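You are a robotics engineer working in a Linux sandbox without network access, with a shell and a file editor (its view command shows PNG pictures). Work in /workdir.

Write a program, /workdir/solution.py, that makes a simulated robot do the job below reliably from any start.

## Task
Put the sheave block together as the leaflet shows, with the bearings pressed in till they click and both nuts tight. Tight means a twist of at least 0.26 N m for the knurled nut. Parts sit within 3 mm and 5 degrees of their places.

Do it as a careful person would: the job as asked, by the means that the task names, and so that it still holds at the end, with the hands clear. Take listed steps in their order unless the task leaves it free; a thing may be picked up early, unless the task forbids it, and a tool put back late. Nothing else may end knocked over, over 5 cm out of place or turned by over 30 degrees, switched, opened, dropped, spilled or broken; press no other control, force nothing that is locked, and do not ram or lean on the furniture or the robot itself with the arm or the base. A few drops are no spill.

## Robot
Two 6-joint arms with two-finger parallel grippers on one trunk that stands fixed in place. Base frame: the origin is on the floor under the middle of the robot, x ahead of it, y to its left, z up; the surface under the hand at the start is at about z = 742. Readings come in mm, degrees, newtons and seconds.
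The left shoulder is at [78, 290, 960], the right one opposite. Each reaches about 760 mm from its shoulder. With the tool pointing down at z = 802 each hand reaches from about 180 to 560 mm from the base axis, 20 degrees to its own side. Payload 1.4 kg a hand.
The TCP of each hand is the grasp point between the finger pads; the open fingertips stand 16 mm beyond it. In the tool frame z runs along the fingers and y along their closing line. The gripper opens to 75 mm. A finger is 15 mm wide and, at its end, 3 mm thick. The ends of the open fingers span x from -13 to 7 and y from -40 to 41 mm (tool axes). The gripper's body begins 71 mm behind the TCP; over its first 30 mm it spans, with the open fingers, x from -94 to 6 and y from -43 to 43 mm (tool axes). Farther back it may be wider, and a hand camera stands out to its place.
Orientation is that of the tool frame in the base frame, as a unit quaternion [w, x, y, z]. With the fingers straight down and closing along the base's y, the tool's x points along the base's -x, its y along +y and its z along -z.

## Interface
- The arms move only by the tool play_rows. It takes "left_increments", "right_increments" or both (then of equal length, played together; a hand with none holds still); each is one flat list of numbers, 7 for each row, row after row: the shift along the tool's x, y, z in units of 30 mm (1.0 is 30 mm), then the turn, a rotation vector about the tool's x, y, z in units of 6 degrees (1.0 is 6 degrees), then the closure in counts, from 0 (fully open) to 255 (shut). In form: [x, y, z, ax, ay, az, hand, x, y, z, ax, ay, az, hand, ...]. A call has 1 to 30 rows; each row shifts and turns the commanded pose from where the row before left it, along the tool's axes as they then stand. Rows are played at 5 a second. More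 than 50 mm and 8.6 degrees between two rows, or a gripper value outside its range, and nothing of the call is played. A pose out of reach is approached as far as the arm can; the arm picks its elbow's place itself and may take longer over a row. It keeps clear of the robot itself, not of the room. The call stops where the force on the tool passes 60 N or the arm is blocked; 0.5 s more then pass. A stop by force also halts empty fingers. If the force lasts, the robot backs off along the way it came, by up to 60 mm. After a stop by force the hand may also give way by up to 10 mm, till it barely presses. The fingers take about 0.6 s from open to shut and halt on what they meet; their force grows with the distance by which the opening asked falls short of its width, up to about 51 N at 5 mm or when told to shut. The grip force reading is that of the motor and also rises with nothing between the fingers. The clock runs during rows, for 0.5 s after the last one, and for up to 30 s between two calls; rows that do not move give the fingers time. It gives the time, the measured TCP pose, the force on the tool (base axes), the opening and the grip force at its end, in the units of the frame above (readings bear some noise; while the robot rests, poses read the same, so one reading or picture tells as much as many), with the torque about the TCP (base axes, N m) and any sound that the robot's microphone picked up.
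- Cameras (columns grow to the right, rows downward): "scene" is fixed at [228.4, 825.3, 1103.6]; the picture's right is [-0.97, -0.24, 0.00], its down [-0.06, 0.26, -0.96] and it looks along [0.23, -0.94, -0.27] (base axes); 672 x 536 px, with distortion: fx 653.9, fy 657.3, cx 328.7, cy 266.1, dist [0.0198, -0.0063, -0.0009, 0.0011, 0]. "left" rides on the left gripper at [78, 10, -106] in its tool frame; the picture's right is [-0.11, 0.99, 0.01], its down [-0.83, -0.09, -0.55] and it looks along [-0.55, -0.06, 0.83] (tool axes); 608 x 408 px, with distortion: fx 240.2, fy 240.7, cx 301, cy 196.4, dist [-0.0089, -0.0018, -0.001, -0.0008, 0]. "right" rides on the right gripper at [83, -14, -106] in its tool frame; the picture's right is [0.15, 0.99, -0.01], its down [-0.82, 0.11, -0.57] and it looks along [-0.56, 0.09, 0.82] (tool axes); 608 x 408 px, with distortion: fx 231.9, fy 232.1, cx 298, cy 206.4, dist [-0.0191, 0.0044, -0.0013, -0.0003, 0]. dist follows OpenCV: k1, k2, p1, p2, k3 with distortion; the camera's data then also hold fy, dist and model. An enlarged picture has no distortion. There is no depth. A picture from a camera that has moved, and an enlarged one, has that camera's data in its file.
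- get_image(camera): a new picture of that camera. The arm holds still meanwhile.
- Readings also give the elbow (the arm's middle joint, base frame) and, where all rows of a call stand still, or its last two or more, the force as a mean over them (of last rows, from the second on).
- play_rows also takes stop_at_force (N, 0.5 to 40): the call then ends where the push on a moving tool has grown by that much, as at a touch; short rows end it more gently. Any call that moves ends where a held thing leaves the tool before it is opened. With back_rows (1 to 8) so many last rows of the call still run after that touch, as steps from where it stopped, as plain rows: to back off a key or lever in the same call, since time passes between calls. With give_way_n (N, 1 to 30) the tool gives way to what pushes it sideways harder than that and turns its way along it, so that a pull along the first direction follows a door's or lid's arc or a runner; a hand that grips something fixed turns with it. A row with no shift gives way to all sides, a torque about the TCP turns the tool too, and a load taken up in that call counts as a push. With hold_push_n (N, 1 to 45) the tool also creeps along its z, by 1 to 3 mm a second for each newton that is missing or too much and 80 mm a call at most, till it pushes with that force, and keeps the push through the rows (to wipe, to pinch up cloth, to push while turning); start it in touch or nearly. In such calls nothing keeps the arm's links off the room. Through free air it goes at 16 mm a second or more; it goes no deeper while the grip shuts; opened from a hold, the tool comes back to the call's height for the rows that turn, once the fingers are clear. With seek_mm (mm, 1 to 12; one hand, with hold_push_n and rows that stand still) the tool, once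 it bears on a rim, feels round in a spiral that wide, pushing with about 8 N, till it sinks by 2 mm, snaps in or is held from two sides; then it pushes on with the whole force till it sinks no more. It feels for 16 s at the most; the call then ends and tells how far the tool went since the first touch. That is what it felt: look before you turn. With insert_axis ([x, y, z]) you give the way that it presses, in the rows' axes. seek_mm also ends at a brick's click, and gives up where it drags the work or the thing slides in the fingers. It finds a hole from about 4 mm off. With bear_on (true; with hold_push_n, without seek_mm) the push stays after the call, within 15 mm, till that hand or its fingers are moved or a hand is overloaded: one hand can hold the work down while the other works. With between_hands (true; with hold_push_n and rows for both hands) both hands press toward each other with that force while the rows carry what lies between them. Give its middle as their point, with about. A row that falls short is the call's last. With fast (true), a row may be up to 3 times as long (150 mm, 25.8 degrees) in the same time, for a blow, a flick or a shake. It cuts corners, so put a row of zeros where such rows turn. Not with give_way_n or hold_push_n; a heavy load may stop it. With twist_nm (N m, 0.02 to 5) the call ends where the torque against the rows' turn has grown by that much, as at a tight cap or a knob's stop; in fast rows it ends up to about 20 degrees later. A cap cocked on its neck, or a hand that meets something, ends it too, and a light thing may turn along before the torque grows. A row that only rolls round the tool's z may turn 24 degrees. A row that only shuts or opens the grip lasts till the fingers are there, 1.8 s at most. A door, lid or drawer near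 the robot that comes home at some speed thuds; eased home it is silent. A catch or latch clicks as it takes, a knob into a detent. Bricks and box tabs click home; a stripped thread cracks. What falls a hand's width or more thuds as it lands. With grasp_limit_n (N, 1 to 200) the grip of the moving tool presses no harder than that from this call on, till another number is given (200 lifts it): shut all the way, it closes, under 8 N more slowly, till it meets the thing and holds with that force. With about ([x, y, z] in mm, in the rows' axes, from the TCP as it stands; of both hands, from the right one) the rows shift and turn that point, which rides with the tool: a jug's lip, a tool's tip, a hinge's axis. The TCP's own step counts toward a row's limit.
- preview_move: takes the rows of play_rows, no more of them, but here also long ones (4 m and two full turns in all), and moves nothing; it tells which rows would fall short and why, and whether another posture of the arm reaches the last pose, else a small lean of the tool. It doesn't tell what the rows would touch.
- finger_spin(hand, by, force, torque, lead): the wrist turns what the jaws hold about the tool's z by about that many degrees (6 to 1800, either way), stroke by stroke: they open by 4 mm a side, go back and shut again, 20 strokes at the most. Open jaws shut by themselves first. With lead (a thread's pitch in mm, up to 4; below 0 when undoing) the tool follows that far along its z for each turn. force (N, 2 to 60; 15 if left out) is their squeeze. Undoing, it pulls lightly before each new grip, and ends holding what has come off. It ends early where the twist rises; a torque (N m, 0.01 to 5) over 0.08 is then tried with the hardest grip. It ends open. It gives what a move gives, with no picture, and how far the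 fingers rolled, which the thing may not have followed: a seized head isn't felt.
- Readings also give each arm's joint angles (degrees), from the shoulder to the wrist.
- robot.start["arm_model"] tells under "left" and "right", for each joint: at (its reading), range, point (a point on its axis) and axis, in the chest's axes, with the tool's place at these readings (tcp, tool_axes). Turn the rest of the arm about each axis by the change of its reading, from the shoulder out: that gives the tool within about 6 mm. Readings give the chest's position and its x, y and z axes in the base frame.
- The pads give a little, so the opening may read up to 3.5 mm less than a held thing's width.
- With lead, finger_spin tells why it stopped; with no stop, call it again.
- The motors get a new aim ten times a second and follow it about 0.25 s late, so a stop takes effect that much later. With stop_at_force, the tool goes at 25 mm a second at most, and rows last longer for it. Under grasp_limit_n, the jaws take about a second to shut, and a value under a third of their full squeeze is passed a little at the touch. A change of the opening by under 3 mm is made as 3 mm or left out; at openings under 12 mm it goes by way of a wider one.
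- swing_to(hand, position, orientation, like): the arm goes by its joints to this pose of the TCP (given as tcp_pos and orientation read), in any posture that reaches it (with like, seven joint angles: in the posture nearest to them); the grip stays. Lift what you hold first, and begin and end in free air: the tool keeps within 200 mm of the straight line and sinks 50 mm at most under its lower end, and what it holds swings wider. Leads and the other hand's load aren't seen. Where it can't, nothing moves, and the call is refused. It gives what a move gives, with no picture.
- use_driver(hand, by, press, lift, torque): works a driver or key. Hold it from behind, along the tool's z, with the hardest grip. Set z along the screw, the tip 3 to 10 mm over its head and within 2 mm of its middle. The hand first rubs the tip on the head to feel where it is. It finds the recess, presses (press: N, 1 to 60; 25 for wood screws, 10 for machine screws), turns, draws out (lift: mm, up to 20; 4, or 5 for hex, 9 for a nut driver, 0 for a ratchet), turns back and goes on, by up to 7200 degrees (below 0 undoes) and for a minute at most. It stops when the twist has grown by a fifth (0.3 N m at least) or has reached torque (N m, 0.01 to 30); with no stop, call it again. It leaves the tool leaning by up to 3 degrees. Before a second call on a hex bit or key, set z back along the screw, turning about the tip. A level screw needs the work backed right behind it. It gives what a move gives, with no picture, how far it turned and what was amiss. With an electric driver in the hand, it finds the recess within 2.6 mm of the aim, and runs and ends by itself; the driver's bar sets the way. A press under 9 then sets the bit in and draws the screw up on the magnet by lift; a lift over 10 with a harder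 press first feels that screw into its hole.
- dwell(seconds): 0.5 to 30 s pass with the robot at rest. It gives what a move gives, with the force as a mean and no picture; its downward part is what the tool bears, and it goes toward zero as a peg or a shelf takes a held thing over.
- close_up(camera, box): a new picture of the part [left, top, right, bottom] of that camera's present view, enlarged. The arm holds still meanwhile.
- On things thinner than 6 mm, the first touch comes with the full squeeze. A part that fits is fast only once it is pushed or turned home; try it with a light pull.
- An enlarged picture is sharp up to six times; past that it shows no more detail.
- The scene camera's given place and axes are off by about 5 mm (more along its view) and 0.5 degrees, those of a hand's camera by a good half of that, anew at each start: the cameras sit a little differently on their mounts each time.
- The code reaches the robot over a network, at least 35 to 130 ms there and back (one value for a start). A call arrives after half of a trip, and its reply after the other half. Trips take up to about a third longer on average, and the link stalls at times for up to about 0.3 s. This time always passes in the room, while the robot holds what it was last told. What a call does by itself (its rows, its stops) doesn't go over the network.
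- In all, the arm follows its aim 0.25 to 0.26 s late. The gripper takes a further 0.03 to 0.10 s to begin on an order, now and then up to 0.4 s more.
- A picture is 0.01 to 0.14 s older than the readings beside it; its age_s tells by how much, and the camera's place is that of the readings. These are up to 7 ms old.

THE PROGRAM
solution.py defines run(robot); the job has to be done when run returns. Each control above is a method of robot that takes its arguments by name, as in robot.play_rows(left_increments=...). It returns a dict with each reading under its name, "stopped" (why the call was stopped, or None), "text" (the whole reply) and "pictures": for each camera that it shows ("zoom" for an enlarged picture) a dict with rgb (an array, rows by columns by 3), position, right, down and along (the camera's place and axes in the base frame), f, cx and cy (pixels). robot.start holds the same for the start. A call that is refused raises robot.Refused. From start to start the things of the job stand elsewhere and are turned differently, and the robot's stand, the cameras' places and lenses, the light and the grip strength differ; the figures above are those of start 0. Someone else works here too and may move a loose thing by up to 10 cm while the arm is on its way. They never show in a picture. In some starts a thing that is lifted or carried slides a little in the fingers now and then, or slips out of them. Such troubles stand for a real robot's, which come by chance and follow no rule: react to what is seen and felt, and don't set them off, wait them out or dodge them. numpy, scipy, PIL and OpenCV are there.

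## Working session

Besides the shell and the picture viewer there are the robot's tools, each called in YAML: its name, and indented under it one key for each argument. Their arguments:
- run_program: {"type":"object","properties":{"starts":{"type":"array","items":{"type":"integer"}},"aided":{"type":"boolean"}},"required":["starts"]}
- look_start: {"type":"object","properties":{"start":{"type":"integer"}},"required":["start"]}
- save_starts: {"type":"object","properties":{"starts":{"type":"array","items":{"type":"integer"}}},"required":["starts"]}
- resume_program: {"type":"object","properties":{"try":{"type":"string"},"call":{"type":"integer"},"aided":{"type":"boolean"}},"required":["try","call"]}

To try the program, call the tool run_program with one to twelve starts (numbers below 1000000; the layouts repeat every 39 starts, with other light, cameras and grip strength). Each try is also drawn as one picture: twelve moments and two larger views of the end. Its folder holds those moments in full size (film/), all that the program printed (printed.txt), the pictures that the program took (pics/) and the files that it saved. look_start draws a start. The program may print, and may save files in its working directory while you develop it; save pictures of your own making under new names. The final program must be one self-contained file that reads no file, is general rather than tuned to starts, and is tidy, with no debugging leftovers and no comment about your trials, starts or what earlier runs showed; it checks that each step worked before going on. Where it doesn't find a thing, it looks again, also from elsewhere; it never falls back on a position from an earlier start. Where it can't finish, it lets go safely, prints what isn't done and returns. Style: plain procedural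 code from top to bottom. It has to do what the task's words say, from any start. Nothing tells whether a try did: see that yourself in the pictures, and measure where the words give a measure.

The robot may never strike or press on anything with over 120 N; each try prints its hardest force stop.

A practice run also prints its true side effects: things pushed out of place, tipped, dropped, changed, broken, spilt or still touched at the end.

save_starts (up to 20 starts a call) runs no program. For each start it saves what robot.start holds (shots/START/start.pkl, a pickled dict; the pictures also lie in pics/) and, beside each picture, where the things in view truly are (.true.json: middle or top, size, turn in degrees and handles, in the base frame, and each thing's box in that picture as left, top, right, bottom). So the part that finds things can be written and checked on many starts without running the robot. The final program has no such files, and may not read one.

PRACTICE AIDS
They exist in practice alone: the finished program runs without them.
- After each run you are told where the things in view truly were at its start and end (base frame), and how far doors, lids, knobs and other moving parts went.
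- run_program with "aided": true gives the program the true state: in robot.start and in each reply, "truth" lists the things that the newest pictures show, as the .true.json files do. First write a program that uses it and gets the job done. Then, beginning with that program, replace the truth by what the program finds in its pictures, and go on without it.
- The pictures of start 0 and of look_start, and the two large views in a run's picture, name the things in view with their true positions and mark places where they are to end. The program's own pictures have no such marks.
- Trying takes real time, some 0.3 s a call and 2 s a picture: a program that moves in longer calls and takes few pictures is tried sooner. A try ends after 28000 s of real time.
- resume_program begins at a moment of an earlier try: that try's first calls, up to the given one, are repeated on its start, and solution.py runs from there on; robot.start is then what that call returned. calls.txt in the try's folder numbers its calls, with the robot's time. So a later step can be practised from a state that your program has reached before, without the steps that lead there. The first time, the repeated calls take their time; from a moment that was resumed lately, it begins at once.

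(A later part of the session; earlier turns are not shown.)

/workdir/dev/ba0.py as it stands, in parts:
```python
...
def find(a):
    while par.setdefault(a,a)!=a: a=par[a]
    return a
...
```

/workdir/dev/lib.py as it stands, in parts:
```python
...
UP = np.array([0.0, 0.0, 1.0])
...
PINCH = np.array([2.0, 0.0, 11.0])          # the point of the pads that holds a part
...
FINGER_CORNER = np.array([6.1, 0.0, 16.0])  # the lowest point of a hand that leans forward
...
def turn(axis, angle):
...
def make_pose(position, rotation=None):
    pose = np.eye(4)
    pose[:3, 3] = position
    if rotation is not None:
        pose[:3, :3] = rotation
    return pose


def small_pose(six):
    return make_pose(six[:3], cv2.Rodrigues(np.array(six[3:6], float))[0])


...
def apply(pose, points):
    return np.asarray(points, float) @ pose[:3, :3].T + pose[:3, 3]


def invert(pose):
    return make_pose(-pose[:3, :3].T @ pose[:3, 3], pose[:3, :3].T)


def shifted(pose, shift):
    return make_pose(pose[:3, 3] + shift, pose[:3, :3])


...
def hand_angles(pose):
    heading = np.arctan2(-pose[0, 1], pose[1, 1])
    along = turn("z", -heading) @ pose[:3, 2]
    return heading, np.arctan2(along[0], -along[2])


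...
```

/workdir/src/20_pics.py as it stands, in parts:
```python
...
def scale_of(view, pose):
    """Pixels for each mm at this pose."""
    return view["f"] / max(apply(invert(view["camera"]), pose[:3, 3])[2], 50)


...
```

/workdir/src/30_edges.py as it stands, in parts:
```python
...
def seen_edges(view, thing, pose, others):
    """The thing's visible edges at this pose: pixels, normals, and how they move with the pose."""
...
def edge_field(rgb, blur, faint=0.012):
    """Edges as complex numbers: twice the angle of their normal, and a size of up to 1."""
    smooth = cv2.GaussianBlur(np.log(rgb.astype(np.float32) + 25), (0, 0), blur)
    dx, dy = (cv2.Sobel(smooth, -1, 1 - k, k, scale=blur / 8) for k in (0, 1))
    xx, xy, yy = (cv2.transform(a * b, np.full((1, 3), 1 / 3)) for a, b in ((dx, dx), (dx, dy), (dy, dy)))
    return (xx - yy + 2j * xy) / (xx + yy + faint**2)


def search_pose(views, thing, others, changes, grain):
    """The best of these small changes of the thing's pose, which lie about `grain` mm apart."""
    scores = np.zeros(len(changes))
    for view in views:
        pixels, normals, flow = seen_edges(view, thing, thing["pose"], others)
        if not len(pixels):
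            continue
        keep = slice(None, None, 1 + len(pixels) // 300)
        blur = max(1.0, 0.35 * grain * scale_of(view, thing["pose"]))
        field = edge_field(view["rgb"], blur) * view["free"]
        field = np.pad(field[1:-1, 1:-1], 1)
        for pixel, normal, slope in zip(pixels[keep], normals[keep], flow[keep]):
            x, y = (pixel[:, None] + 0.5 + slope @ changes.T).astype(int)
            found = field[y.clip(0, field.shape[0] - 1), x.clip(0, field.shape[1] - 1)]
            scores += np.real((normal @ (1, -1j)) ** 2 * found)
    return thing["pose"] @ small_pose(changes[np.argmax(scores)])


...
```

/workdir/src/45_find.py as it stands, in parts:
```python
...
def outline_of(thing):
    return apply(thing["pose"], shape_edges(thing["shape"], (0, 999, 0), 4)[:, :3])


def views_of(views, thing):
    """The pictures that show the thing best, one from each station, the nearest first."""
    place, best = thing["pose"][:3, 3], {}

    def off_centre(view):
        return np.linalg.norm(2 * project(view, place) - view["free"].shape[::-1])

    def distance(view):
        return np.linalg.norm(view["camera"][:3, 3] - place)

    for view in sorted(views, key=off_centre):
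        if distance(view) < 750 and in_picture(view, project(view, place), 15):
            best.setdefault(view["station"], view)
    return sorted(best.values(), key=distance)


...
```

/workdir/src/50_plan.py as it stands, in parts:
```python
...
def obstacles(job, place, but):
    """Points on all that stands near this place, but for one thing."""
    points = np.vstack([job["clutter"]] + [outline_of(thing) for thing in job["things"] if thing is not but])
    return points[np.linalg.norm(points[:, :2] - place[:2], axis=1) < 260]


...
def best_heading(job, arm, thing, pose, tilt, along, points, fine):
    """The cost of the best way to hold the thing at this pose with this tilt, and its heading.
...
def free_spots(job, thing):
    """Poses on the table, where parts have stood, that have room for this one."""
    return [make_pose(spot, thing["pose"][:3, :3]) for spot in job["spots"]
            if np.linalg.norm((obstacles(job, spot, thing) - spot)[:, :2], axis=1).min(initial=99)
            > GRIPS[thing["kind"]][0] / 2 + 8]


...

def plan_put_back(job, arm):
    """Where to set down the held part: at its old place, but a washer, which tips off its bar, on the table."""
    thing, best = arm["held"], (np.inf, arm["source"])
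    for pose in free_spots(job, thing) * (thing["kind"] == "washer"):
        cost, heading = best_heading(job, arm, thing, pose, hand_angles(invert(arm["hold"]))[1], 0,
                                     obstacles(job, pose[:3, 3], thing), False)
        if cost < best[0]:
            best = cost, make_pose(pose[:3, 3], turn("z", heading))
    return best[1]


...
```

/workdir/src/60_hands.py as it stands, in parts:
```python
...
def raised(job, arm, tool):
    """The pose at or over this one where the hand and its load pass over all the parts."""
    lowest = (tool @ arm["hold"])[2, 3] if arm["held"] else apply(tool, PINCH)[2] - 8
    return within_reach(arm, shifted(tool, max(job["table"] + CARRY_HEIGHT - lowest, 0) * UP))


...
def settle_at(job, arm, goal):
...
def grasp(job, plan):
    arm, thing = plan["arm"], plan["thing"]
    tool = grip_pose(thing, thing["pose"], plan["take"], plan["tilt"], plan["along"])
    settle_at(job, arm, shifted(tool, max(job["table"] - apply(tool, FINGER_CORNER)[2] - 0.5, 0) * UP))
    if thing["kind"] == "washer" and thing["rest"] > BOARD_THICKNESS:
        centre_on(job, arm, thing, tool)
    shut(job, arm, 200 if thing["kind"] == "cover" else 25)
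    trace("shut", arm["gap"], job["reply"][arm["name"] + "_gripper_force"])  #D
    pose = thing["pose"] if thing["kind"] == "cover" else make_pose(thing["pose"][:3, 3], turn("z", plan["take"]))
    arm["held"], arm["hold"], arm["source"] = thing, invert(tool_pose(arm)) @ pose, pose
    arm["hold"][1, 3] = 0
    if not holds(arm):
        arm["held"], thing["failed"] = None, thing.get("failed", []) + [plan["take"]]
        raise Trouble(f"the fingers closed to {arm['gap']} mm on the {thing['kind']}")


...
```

run_program:
  starts: [1001,1002,1003,1004,1005,1006,1007,1008]

```text
start 1001: the program ran to its end; ended at 1907 s after 1707 calls; force stops 0; side effects: none; picture: runs/045_start1001/film.png
truly, at the start (base frame, mm): pulley wall plate middle [506.0, 14.0, 780.0], turned -91.0 degrees; cover plate middle [336.0, 9.0, 757.0], turned 70.0 degrees; steel pillar middle [457.0, 326.0, 766.0], turned -7.0 degrees; brass spacer middle [353.0, 207.0, 748.0], turned 10.0 degrees; brass spacer middle [442.0, 220.0, 748.0], turned -34.0 degrees; pulley sheave middle [504.0, -267.0, 752.0], turned 163.0 degrees; keeper roller middle [575.0, 109.0, 766.0], turned 168.0 degrees; thick washer middle [520.0, 348.0, 761.0], turned -98.0 degrees; brass spacer middle [400.0, -171.0, 748.0], turned -29.0 degrees; brass spacer middle [567.0, 180.0, 748.0], turned 33.0 degrees; pulley sheave middle [402.0, -287.0, 752.0], turned 21.0 degrees; keeper roller middle [488.0, 186.0, 766.0], turned 94.0 degrees; thick washer middle [507.0, 287.0, 761.0], turned 88.0 degrees; flanged bearing middle [452.0, 392.0, 751.0], turned -172.0 degrees; knurled nut middle [470.0, 442.0, 750.0], turned -154.0 degrees; flanged bearing middle [297.0, -314.0, 751.0],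 turned -106.0 degrees
truly, at the end (base frame, mm): pulley wall plate middle [496.0, 20.0, 780.0], turned -106.0 degrees; cover plate middle [496.0, 20.0, 797.0], turned 74.0 degrees; steel pillar middle [496.0, 20.0, 772.0], turned -44.0 degrees; brass spacer middle [481.0, -32.0, 789.0], turned -35.0 degrees; brass spacer middle [511.0, 72.0, 754.0], turned -55.0 degrees; pulley sheave middle [511.0, 72.0, 768.0], turned -164.0 degrees; keeper roller middle [470.0, -71.0, 772.0], turned 142.0 degrees; thick washer middle [481.0, -32.0, 800.0], turned -137.0 degrees; brass spacer middle [481.0, -32.0, 754.0], turned -14.0 degrees; brass spacer middle [511.0, 72.0, 789.0], turned -6.0 degrees; pulley sheave middle [481.0, -32.0, 768.0], turned 55.0 degrees; keeper roller middle [522.0, 110.0, 772.0], turned 71.0 degrees; thick washer middle [511.0, 71.0, 800.0], turned 56.0 degrees; flanged bearing middle [511.0, 72.0, 776.0], turned 131.0 degrees; knurled nut middle [511.0, 72.0, 809.0], turned 77.0 degrees; flanged bearing middle [481.0, -32.0, 776.0], turned -178.0 degrees
Attempt 1 at a nut failed: the nut is not where it was.
The sheave block is together: both bearings clicked and both nuts are tight.

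start 1002: the program ran to its end; ended at 1593 s after 1432 calls; force stops 0; side effects: none; picture: runs/045_start1002/film.png
truly, at the start (base frame, mm): pulley wall plate middle [524.0, -14.0, 769.0], turned -88.0 degrees; cover plate middle [367.0, -8.0, 747.0], turned 94.0 degrees; steel pillar middle [335.0, 149.0, 755.0], turned 76.0 degrees; brass spacer middle [334.0, 198.0, 738.0], turned -33.0 degrees; brass spacer middle [453.0, 126.0, 738.0], turned 164.0 degrees; pulley sheave middle [424.0, -225.0, 742.0], turned 136.0 degrees; keeper roller middle [566.0, 405.0, 755.0], turned 76.0 degrees; thick washer middle [409.0, 312.0, 750.0], turned -101.0 degrees; brass spacer middle [478.0, 160.0, 738.0], turned -12.0 degrees; brass spacer middle [476.0, -422.0, 738.0], turned 124.0 degrees; pulley sheave middle [507.0, -247.0, 742.0], turned 120.0 degrees; keeper roller middle [494.0, 178.0, 755.0], turned 169.0 degrees; thick washer middle [406.0, 248.0, 750.0], turned -94.0 degrees; flanged bearing middle [515.0, -327.0, 741.0], turned -164.0 degrees; knurled nut middle [353.0, -164.0, 740.0], turned -144.0 degrees; flanged bearing middle [324.0, -253.0, 741.0], turned -179.0 degrees
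truly, at the end (base frame, mm): pulley wall plate middle [510.0, -5.0, 769.0], turned -98.0 degrees; cover plate middle [510.0, -6.0, 786.0], turned 82.0 degrees; steel pillar middle [510.0, -6.0, 761.0], turned 40.0 degrees; brass spacer middle [518.0, 48.0, 779.0], turned -53.0 degrees; brass spacer middle [518.0, 48.0, 744.0], turned 128.0 degrees; pulley sheave middle [502.0, -59.0, 758.0], turned 174.0 degrees; thick washer middle [518.0, 48.0, 789.0], turned -134.0 degrees; brass spacer middle [502.0, -59.0, 779.0], turned -55.0 degrees; pulley sheave middle [518.0, 48.0, 758.0], turned 149.0 degrees; keeper roller middle [524.0, 88.0, 761.0], turned 149.0 degrees; thick washer middle [502.0, -59.0, 789.0], turned -114.0 degrees; flanged bearing middle [502.0, -59.0, 766.0], turned -161.0 degrees; knurled nut middle [502.0, -59.0, 798.0], turned -149.0 degrees; flanged bearing middle [518.0, 48.0, 766.0], turned -153.0 degrees; knurled nut middle [518.0, 48.0, 798.0], turned 102.0 degrees; leaflet middle [459.0, 736.0, 865.0], turned 96.0 degrees
Attempt 1 at a spacer failed: the spacer is not where it was.
The sheave block is together: both bearings clicked and both nuts are tight.

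start 1003: the program ran to its end; ended at 1665 s after 1438 calls; force stops 0; side effects: none; picture: runs/045_start1003/film.png
truly, at the start (base frame, mm): pulley wall plate middle [521.0, -47.0, 774.0], turned -88.0 degrees; cover plate middle [375.0, -17.0, 752.0], turned 90.0 degrees; steel pillar middle [501.0, 152.0, 761.0], turned 178.0 degrees; brass spacer middle [348.0, 156.0, 743.0], turned -90.0 degrees; brass spacer middle [313.0, -86.0, 743.0], turned 139.0 degrees; pulley sheave middle [536.0, -376.0, 747.0], turned 107.0 degrees; keeper roller middle [490.0, 187.0, 768.0], turned -162.0 degrees; thick washer middle [513.0, 283.0, 756.0], turned -97.0 degrees; brass spacer middle [357.0, -259.0, 743.0], turned 76.0 degrees; brass spacer middle [345.0, -174.0, 743.0], turned 34.0 degrees; pulley sheave middle [431.0, -127.0, 747.0], turned -74.0 degrees; keeper roller middle [401.0, 263.0, 760.0], turned -72.0 degrees; thick washer middle [506.0, 223.0, 756.0], turned -97.0 degrees; flanged bearing middle [432.0, -225.0, 746.0], turned 46.0 degrees; knurled nut middle [462.0, 98.0, 745.0], turned -105.0 degrees; flanged bearing middle [451.0, 156.0, 746.0], turned 16.0 degrees
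truly, at the end (base frame, mm): pulley wall plate middle [487.0, -51.0, 774.0], turned -98.0 degrees; cover plate middle [487.0, -51.0, 791.0], turned 83.0 degrees; steel pillar middle [486.0, -50.0, 767.0], turned 177.0 degrees; brass spacer middle [494.0, 2.0, 784.0], turned -108.0 degrees; brass spacer middle [494.0, 3.0, 749.0], turned 175.0 degrees; pulley sheave middle [480.0, -104.0, 763.0], turned 155.0 degrees; keeper roller middle [475.0, -144.0, 766.0], turned 168.0 degrees; thick washer middle [480.0, -104.0, 795.0], turned -128.0 degrees; brass spacer middle [479.0, -104.0, 784.0], turned 91.0 degrees; brass spacer middle [479.0, -104.0, 749.0], turned 15.0 degrees; pulley sheave middle [494.0, 3.0, 763.0], turned -54.0 degrees; keeper roller middle [499.0, 42.0, 766.0], turned -96.0 degrees; thick washer middle [494.0, 3.0, 795.0], turned -112.0 degrees; flanged bearing middle [480.0, -104.0, 771.0], turned 43.0 degrees; knurled nut middle [494.0, 3.0, 804.0], turned -101.0 degrees; flanged bearing middle [494.0, 3.0, 771.0], turned -23.0 degrees
Attempt 1 at a sheave failed: the sheave is not where it was.
While pressing a bearing in, the left arm stopped: stopped in row 12 (left hand): the arm was blocked; the commanded pose is now the measured one.
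The sheave block is together: both bearings clicked and both nuts are tight.

start 1004: the program ran to its end; ended at 1761 s after 1757 calls; force stops 0; side effects: none; picture: runs/045_start1004/film.png
truly, at the start (base frame, mm): pulley wall plate middle [591.0, -66.0, 772.0], turned -87.0 degrees; cover plate middle [429.0, -136.0, 750.0], turned 77.0 degrees; steel pillar middle [485.0, 123.0, 759.0], turned -126.0 degrees; brass spacer middle [547.0, 355.0, 741.0], turned -47.0 degrees; brass spacer middle [472.0, -385.0, 741.0], turned 43.0 degrees; pulley sheave middle [565.0, -298.0, 745.0], turned 13.0 degrees; keeper roller middle [426.0, 182.0, 758.0], turned -135.0 degrees; thick washer middle [593.0, 231.0, 754.0], turned -119.0 degrees; brass spacer middle [385.0, -267.0, 741.0], turned -1.0 degrees; brass spacer middle [617.0, 69.0, 741.0], turned 160.0 degrees; pulley sheave middle [478.0, -287.0, 745.0], turned -80.0 degrees; keeper roller middle [488.0, -39.0, 758.0], turned 155.0 degrees; thick washer middle [587.0, 178.0, 754.0], turned -107.0 degrees; flanged bearing middle [505.0, -9.0, 744.0], turned -119.0 degrees; knurled nut middle [517.0, 181.0, 743.0], turned 162.0 degrees; flanged bearing middle [578.0, -416.0, 744.0], turned 154.0 degrees
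truly, at the end (base frame, mm): pulley wall plate middle [562.0, -91.0, 772.0], turned -71.0 degrees; cover plate middle [562.0, -91.0, 789.0], turned 109.0 degrees; steel pillar middle [561.0, -91.0, 765.0], turned -148.0 degrees; brass spacer middle [544.0, -40.0, 782.0], turned -89.0 degrees; pulley sheave middle [544.0, -40.0, 761.0], turned 81.0 degrees; keeper roller middle [531.0, -2.0, 764.0], turned -147.0 degrees; thick washer middle [544.0, -40.0, 793.0], turned -117.0 degrees; brass spacer middle [579.0, -142.0, 747.0], turned 28.0 degrees; brass spacer middle [579.0, -142.0, 782.0], turned 175.0 degrees; pulley sheave middle [579.0, -142.0, 761.0], turned -2.0 degrees; keeper roller middle [592.0, -180.0, 764.0], turned 147.0 degrees; thick washer middle [584.0, -115.0, 793.0], turned -90.0 degrees; flanged bearing middle [544.0, -40.0, 769.0], turned -28.0 degrees; knurled nut middle [517.0, 181.0, 743.0], turned 162.0 degrees; flanged bearing middle [579.0, -142.0, 769.0], turned -168.0 degrees; knurled nut middle [493.0, -129.0, 743.0], turned -118.0 degrees
While pressing a bearing in, the right arm stopped: stopped in row 12 (right hand): the arm was blocked; the commanded pose is now the measured one.
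Attempt 1 at a washer failed: the right arm stopped: stopped in row 13 (right hand): the held thing left the tool; the commanded pose is now the measured one.
Attempt 2 at a washer failed: the washer is not on its post.
Attempt 3 at a washer failed: the washer is not on its post.
Attempt 4 at a washer failed: the washer is not on its post.
Attempt 5 at a washer failed: the washer is not on its post.
Attempt 6 at a washer failed: the washer is not on its post.
Attempt 7 at a washer failed: the washer is not on its post.
Attempt 8 at a washer failed: the washer is not on its post.
Not finished, as a washer could not be fitted in 8 attempts. Still to be fitted: 1 x washer, 2 x nut.

start 1005: the program ran to its end; ended at 1415 s after 1381 calls; force stops 0; side effects: none; picture: runs/045_start1005/film.png
truly, at the start (base frame, mm): pulley wall plate middle [507.0, -10.0, 778.0], turned -103.0 degrees; cover plate middle [347.0, 17.0, 755.0], turned 92.0 degrees; steel pillar middle [519.0, 130.0, 772.0], turned -113.0 degrees; brass spacer middle [412.0, 257.0, 746.0], turned -68.0 degrees; brass spacer middle [307.0, -108.0, 746.0], turned -171.0 degrees; pulley sheave middle [481.0, -271.0, 750.0], turned 131.0 degrees; keeper roller middle [531.0, 375.0, 764.0], turned 85.0 degrees; thick washer middle [498.0, 238.0, 759.0], turned -78.0 degrees; brass spacer middle [378.0, 331.0, 746.0], turned -14.0 degrees; brass spacer middle [444.0, 17.0, 746.0], turned 32.0 degrees; pulley sheave middle [350.0, -241.0, 750.0], turned -92.0 degrees; keeper roller middle [367.0, 255.0, 764.0], turned -108.0 degrees; thick washer middle [479.0, 182.0, 759.0], turned -103.0 degrees; flanged bearing middle [504.0, -185.0, 749.0], turned 81.0 degrees; knurled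 nut middle [324.0, -392.0, 748.0], turned -68.0 degrees; flanged bearing middle [378.0, -388.0, 749.0], turned -146.0 degrees
truly, at the end (base frame, mm): pulley wall plate middle [507.0, -10.0, 778.0], turned -103.0 degrees; cover plate middle [347.0, 17.0, 755.0], turned 92.0 degrees; steel pillar middle [519.0, 130.0, 772.0], turned -113.0 degrees; brass spacer middle [412.0, 257.0, 746.0], turned -68.0 degrees; brass spacer middle [495.0, -63.0, 752.0], turned -179.0 degrees; pulley sheave middle [519.0, 43.0, 766.0], turned 166.0 degrees; keeper roller middle [531.0, 375.0, 764.0], turned 85.0 degrees; thick washer middle [498.0, 238.0, 759.0], turned -78.0 degrees; brass spacer middle [444.0, 17.0, 746.0], turned 32.0 degrees; pulley sheave middle [495.0, -62.0, 766.0], turned -64.0 degrees; keeper roller middle [367.0, 255.0, 764.0], turned -108.0 degrees; thick washer middle [479.0, 182.0, 759.0], turned -103.0 degrees; flanged bearing middle [520.0, -95.0, 755.0], turned 70.0 degrees; knurled nut middle [324.0, -392.0, 748.0], turned -68.0 degrees; flanged bearing middle [495.0, -62.0, 775.0], turned -100.0 degrees; knurled nut middle [394.0, 180.0, 748.0], turned -26.0 degrees
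Attempt 1 at a bearing failed: the right arm stopped: stopped in row 6 (right hand): the held thing left the tool; the commanded pose is now the measured one.
Attempt 2 at a bearing failed: the bearing is not on its post.
Attempt 3 at a bearing failed: the bearing is not on its post.
Attempt 4 at a bearing failed: the bearing is not on its post.
Attempt 5 at a bearing failed: the bearing is not on its post.
Attempt 6 at a bearing failed: the bearing is not on its post.
Attempt 7 at a bearing failed: the bearing is not on its post.
Attempt 8 at a bearing failed: the bearing is not on its post.
Not finished, as a bearing could not be fitted in 8 attempts. Still to be fitted: 1 x bearing, 2 x spacer, 1 x pillar, 2 x roller, 1 x cover, 2 x washer, 2 x nut.

start 1006: the program ran to its end; ended at 1482 s after 1267 calls; force stops 0; side effects: none; picture: runs/045_start1006/film.png
truly, at the start (base frame, mm): pulley wall plate middle [517.0, -4.0, 769.0], turned 84.0 degrees; cover plate middle [404.0, 87.0, 747.0], turned -75.0 degrees; steel pillar middle [473.0, 159.0, 756.0], turned 72.0 degrees; brass spacer middle [323.0, 124.0, 738.0], turned -169.0 degrees; brass spacer middle [335.0, 201.0, 738.0], turned -126.0 degrees; pulley sheave middle [321.0, -222.0, 742.0], turned -137.0 degrees; keeper roller middle [404.0, 266.0, 755.0], turned 63.0 degrees; thick washer middle [493.0, 304.0, 750.0], turned -72.0 degrees; brass spacer middle [318.0, 247.0, 738.0], turned 142.0 degrees; brass spacer middle [434.0, -308.0, 738.0], turned 102.0 degrees; pulley sheave middle [327.0, -95.0, 742.0], turned 92.0 degrees; keeper roller middle [441.0, 256.0, 755.0], turned -104.0 degrees; thick washer middle [508.0, 247.0, 750.0], turned 82.0 degrees; flanged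 bearing middle [327.0, 43.0, 741.0], turned 139.0 degrees; knurled nut middle [515.0, -288.0, 740.0], turned 39.0 degrees; flanged bearing middle [365.0, -31.0, 741.0], turned -129.0 degrees
truly, at the end (base frame, mm): pulley wall plate middle [501.0, 12.0, 769.0], turned 76.0 degrees; cover plate middle [502.0, 13.0, 786.0], turned -104.0 degrees; steel pillar middle [502.0, 12.0, 762.0], turned 58.0 degrees; brass spacer middle [514.0, 65.0, 744.0], turned -150.0 degrees; brass spacer middle [488.0, -40.0, 779.0], turned 180.0 degrees; pulley sheave middle [514.0, 65.0, 758.0], turned -150.0 degrees; keeper roller middle [479.0, -79.0, 761.0], turned 26.0 degrees; thick washer middle [514.0, 65.0, 790.0], turned -85.0 degrees; brass spacer middle [514.0, 65.0, 779.0], turned 67.0 degrees; brass spacer middle [488.0, -40.0, 744.0], turned 148.0 degrees; pulley sheave middle [489.0, -40.0, 758.0], turned 95.0 degrees; keeper roller middle [524.0, 104.0, 761.0], turned -121.0 degrees; thick washer middle [489.0, -40.0, 790.0], turned 37.0 degrees; flanged bearing middle [489.0, -40.0, 766.0], turned 106.0 degrees; knurled nut middle [488.0, -40.0, 799.0], turned 67.0 degrees; flanged bearing middle [514.0, 65.0, 766.0], turned -113.0 degrees
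The sheave block is together: both bearings clicked and both nuts are tight.

start 1007: the program ran to its end; ended at 1626 s after 1405 calls; force stops 0; side effects: none; picture: runs/045_start1007/film.png
truly, at the start (base frame, mm): pulley wall plate middle [479.0, -75.0, 782.0], turned -92.0 degrees; cover plate middle [334.0, -74.0, 760.0], turned 94.0 degrees; steel pillar middle [431.0, 258.0, 768.0], turned -75.0 degrees; brass spacer middle [396.0, 147.0, 751.0], turned 82.0 degrees; brass spacer middle [343.0, 204.0, 751.0], turned 83.0 degrees; pulley sheave middle [336.0, -287.0, 755.0], turned 76.0 degrees; keeper roller middle [448.0, 147.0, 768.0], turned 18.0 degrees; thick washer middle [535.0, 224.0, 763.0], turned 81.0 degrees; brass spacer middle [565.0, -47.0, 751.0], turned 139.0 degrees; brass spacer middle [545.0, -181.0, 751.0], turned -91.0 degrees; pulley sheave middle [477.0, -453.0, 755.0], turned 32.0 degrees; keeper roller middle [445.0, 58.0, 768.0], turned -51.0 degrees; thick washer middle [513.0, 169.0, 763.0], turned -107.0 degrees; flanged bearing middle [398.0, -174.0, 754.0], turned -158.0 degrees; knurled nut middle [283.0, -351.0, 753.0], turned -23.0 degrees; flanged bearing middle [480.0, -231.0, 754.0], turned 131.0 degrees
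truly, at the end (base frame, mm): pulley wall plate middle [479.0, -76.0, 782.0], turned -93.0 degrees; cover plate middle [479.0, -75.0, 799.0], turned 88.0 degrees; steel pillar middle [478.0, -75.0, 774.0], turned -111.0 degrees; brass spacer middle [481.0, -21.0, 757.0], turned 62.0 degrees; brass spacer middle [481.0, -22.0, 792.0], turned 68.0 degrees; pulley sheave middle [476.0, -130.0, 771.0], turned 105.0 degrees; keeper roller middle [482.0, 18.0, 774.0], turned 5.0 degrees; thick washer middle [476.0, -129.0, 803.0], turned 64.0 degrees; brass spacer middle [476.0, -130.0, 792.0], turned 146.0 degrees; brass spacer middle [476.0, -129.0, 757.0], turned -100.0 degrees; pulley sheave middle [481.0, -22.0, 771.0], turned 107.0 degrees; keeper roller middle [474.0, -170.0, 774.0], turned -78.0 degrees; thick washer middle [481.0, -21.0, 803.0], turned -109.0 degrees; flanged bearing middle [476.0, -130.0, 779.0], turned -169.0 degrees; knurled nut middle [476.0, -130.0, 811.0], turned 46.0 degrees; flanged bearing middle [481.0, -22.0, 779.0], turned 147.0 degrees
The sheave block is together: both bearings clicked and both nuts are tight.

start 1008: the program ran to its end; ended at 1579 s after 1317 calls; force stops 0; side effects: none; picture: runs/045_start1008/film.png
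truly, at the start (base frame, mm): pulley wall plate middle [515.0, 37.0, 783.0], turned -108.0 degrees; cover plate middle [328.0, -20.0, 761.0], turned 73.0 degrees; steel pillar middle [546.0, 346.0, 778.0], turned 139.0 degrees; brass spacer middle [474.0, 406.0, 752.0], turned -50.0 degrees; brass spacer middle [427.0, 71.0, 752.0], turned 94.0 degrees; pulley sheave middle [393.0, -179.0, 756.0], turned 7.0 degrees; keeper roller middle [328.0, 111.0, 770.0], turned 3.0 degrees; thick washer middle [546.0, 313.0, 765.0], turned 71.0 degrees; brass spacer middle [484.0, -164.0, 752.0], turned -16.0 degrees; brass spacer middle [457.0, 205.0, 752.0], turned 63.0 degrees; pulley sheave middle [424.0, -295.0, 756.0], turned 88.0 degrees; keeper roller middle [410.0, 230.0, 770.0], turned -152.0 degrees; thick washer middle [534.0, 251.0, 765.0], turned -100.0 degrees; flanged bearing middle [348.0, 191.0, 755.0], turned -54.0 degrees; knurled nut middle [339.0, -235.0, 754.0], turned 177.0 degrees; flanged bearing middle [331.0, -333.0, 755.0], turned -174.0 degrees
truly, at the end (base frame, mm): pulley wall plate middle [513.0, 38.0, 783.0], turned -108.0 degrees; cover plate middle [513.0, 37.0, 800.0], turned 72.0 degrees; steel pillar middle [513.0, 38.0, 776.0], turned 103.0 degrees; brass spacer middle [530.0, 89.0, 758.0], turned -83.0 degrees; brass spacer middle [496.0, -13.0, 793.0], turned 103.0 degrees; pulley sheave middle [530.0, 89.0, 772.0], turned 91.0 degrees; keeper roller middle [483.0, -52.0, 776.0], turned -25.0 degrees; thick washer middle [496.0, -14.0, 804.0], turned 33.0 degrees; brass spacer middle [496.0, -13.0, 758.0], turned 0.0 degrees; brass spacer middle [530.0, 89.0, 793.0], turned 43.0 degrees; pulley sheave middle [496.0, -13.0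, 772.0], turned 120.0 degrees; keeper roller middle [543.0, 127.0, 776.0], turned -164.0 degrees; thick washer middle [531.0, 89.0, 804.0], turned -119.0 degrees; flanged bearing middle [530.0, 89.0, 780.0], turned -50.0 degrees; knurled nut middle [496.0, -13.0, 813.0], turned -166.0 degrees; flanged bearing middle [496.0, -13.0, 780.0], turned -54.0 degrees
Attempt 1 at a sheave failed: the left arm stopped: stopped in row 6 (left hand): the held thing left the tool; the commanded pose is now the measured one.
While pressing a bearing in, the left arm stopped: stopped in row 12 (left hand): the arm was blocked; the commanded pose is now the measured one.
The sheave block is together: both bearings clicked and both nuts are tight.
```

```bash
cd /workdir && python3 - <<'EOF'
import cv2,glob,numpy as np
ims=[]
for r in ('1004','1005'):
    fs=sorted(glob.glob(f'runs/045_start{r}/pics/*_zoom.png'),key=lambda f:int(f.split('/')[-1].split('_')[0]))
    ims+= [cv2.imread(fs[-2])]
cv2.imwrite('v/a.png',np.hstack(ims))
EOF
for r in 1004 1005; do python3 - <<EOF
L=[l.split() for l in open('/workdir/runs/045_start$r/calls.txt')]
s=''.join(l[3][0] for l in L); i=s.find('cccccc',260); print('$r',i+1,s[i-30:i+3])
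EOF
done
```

```text
1004 682 ppcpspsppppppscpcpppppcpsppppsccc
1005 362 pscpsppppppspppscpcpppcpsppppsccc
```

View /workdir/v/a.png

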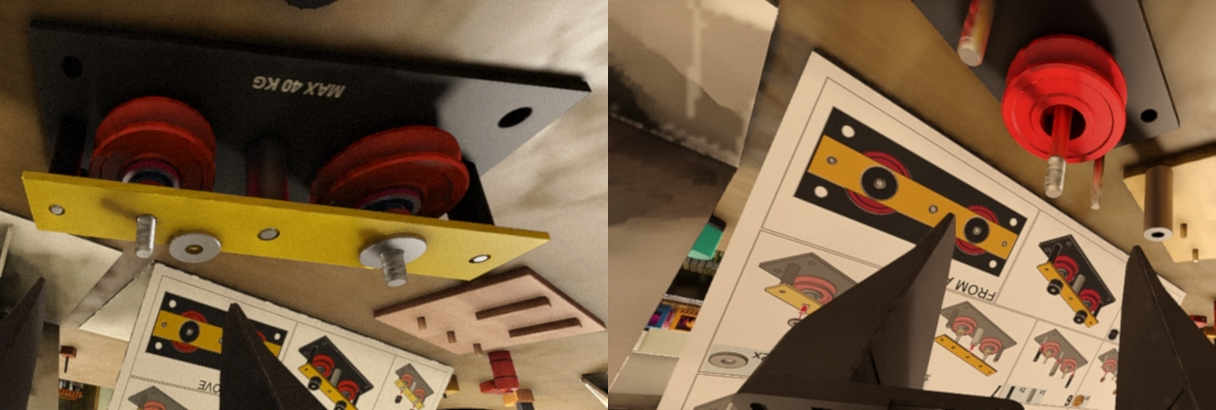

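```bash
cd /workdir && cat > dev/around.py <<'EOF'
"""python3 dev/around.py 045_1005 x,y,z first_pic [count] -> v/a.png: crops round a place in later pictures"""
import sys, glob, json, cv2, numpy as np
run=glob.glob('runs/'+sys.argv[1].replace('_','_start'))[0]; p=np.array(eval(sys.argv[2]),float); ims=[]; seen=[]
for f in sorted(glob.glob(run+'/pics/*_zoom.json'),key=lambda f:int(f.split('/')[-1].split('_')[0])):
    n=int(f.split('/')[-1].split('_')[0]); c=json.load(open(f))
    if n<int(sys.argv[3]) or any(np.allclose(c['position'],s,atol=3) for s in seen): continue
    d=p-c['position']; z=d@c['along']; u=c['cx']+c['f']*(d@c['right'])/z; v=c['cy']+c['f']*(d@c['down'])/z
    if z>0 and 60<u<548 and 60<v<348:
        seen.append(c['position']); im=cv2.resize(cv2.getRectSubPix(cv2.imread(f[:-4]+'png'),(220,220),(u,v)),(330,330)); cv2.putText(im,str(n),(5,20),0,.7,(0,255,255),2); ims.append(im)
ims=ims[:int((sys.argv+[4])[4])]
while len(ims)%4: ims.append(0*ims[0])
cv2.imwrite('v/a.png',np.vstack([np.hstack(ims[i:i+4]) for i in range(0,len(ims),4)]))
EOF
python3 dev/around.py 045_1005 520,-95,760 385
```

```text
(no output)
```

View /workdir/v/a.png

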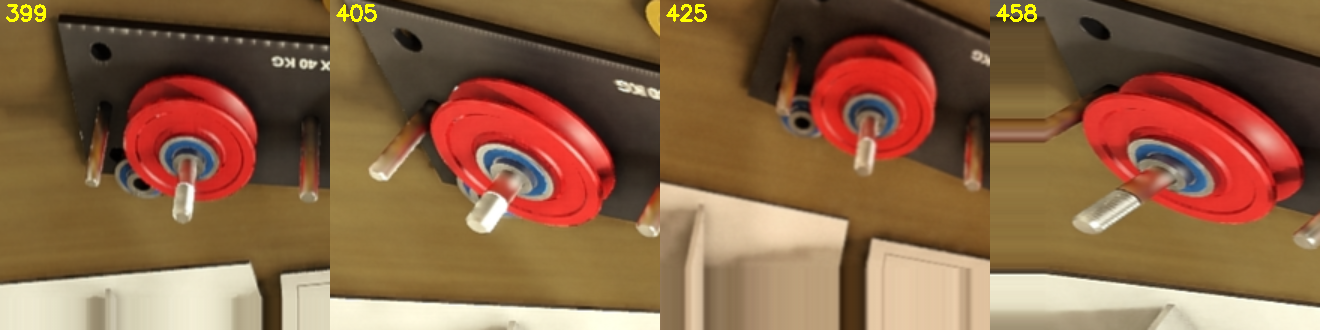

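```bash
cd /workdir && cp -r src dev/src_v2 && cat > /tmp/e.py <<'EOF'
def sub(f, old, new):
    s=open(f).read(); assert s.count(old)==1,(f,old,s.count(old)); open(f,'w').write(s.replace(old,new))
import re
def func(f,name,text):
    s=open(f).read(); m=re.search(r'^def '+name+r'\(.*?(?=^\n\n)',s+'\n\n',re.S|re.M); open(f,'w').write(s[:m.start()]+text+s[m.end():])
func('src/30_edges.py','search_pose','''def edge_scores(field, edges, changes):
    """How well these edges fit the field of a picture after each small change of their pose."""
    scores = np.zeros(len(changes))
    for pixel, normal, slope in zip(*edges):
        x, y = (pixel[:, None] + 0.5 + slope @ changes.T).astype(int)
        found = field.take(np.ravel_multi_index((y, x), field.shape, mode="clip"))
        scores += np.real((normal @ (1, -1j)) ** 2 * found)
    return scores


def search_field(view, pose, grain):
    blur = max(1.0, 0.35 * grain * scale_of(view, pose))
    return np.pad((edge_field(view["rgb"], blur) * view["free"])[1:-1, 1:-1], 1)


def thinned(edges, count):
    return [values[::1 + len(values) // count] for values in edges]


def search_pose(views, thing, others, changes, grain):
    """The best of these small changes of the thing's pose, which lie about `grain` mm apart."""
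    scores = np.zeros(len(changes))
    for view in views:
        edges = thinned(seen_edges(view, thing, thing["pose"], others), 300)
        if len(edges[0]):
            scores += edge_scores(search_field(view, thing["pose"], grain), edges, changes)
    return thing["pose"] @ small_pose(changes[np.argmax(scores)])
''')
sub('src/60_hands.py','''    lowest = (tool @ arm["hold"])[2, 3] if arm["held"] else apply(tool, PINCH)[2] - 8
''','''    lowest = lowest_of(arm["held"], tool @ arm["hold"]) if arm["held"] else apply(tool, PINCH)[2] - 8
''')
sub('src/45_find.py','''def views_of(''','''def lowest_of(thing, pose):
    return outline_of(dict(thing, pose=pose))[:, 2].min()


def views_of(''')
sub('src/60_hands.py','''    settle_at(job, arm, shifted(tool, max(job["table"] - apply(tool, FINGER_CORNER)[2] - 0.5, 0) * UP))
''','''    too_low = plan.get("floor", job["table"]) - apply(tool, FINGER_CORNER)[2] - 0.5
    settle_at(job, arm, shifted(tool, max(too_low, 0) * UP))
''')
sub('src/60_hands.py','''    pose = thing["pose"] if thing["kind"] == "cover" else make_pose(thing["pose"][:3, 3], turn("z", plan["take"]))
''','''    squared = make_pose(thing["pose"][:3, 3], turn("z", plan["take"]) @ turn("y", plan.get("lean", 0)))
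    pose = thing["pose"] if thing["kind"] == "cover" else squared
''')
func('src/50_plan.py','plan_put_back','''def plan_spot(job, arm, thing, tilt):
    """The cost of the easiest free spot for a round part that is held with this tilt, and its pose there."""
    best = np.inf, None
    for pose in free_spots(job, thing):
        cost, heading = best_heading(job, arm, thing, pose, tilt, 0, obstacles(job, pose[:3, 3], thing), False)
        if cost < best[0]:
            best = cost, make_pose(pose[:3, 3], turn("z", heading))
    return best


def plan_put_back(job, arm):
    """Where to set down the held part: on a free spot of the table, or else at its old place."""
    cost, pose = plan_spot(job, arm, arm["held"], hand_angles(invert(arm["hold"]))[1])
    return pose if cost < np.inf and arm["held"]["kind"] != "cover" else arm["source"]
''')
sub('src/50_plan.py','make_pose(spot, thing["pose"][:3, :3]) for spot','make_pose(spot) for spot')
EOF
python3 /tmp/e.py; sed -n '/^def look_from_low/,$p' src/70_survey.py | grep -n "#D\|look_from_low"; sed -n '/^def recover/,/^def assemble/p' src/80_steps.py | grep "#D"; grep -n "#D" src/20_pics.py; diff <(cat dev/src_v2/*.py) <(cat src/*.py) | grep -c '^[<>]'
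```

```text
1:def look_from_low(job, place):
31:    look_from_low(job, job["plate"]["pose"][:3, 3])
            trace("TROUBLE", str(trouble))  #D
31:    view["n"] = getattr(job["robot"], "n", 0)  #D
66
```

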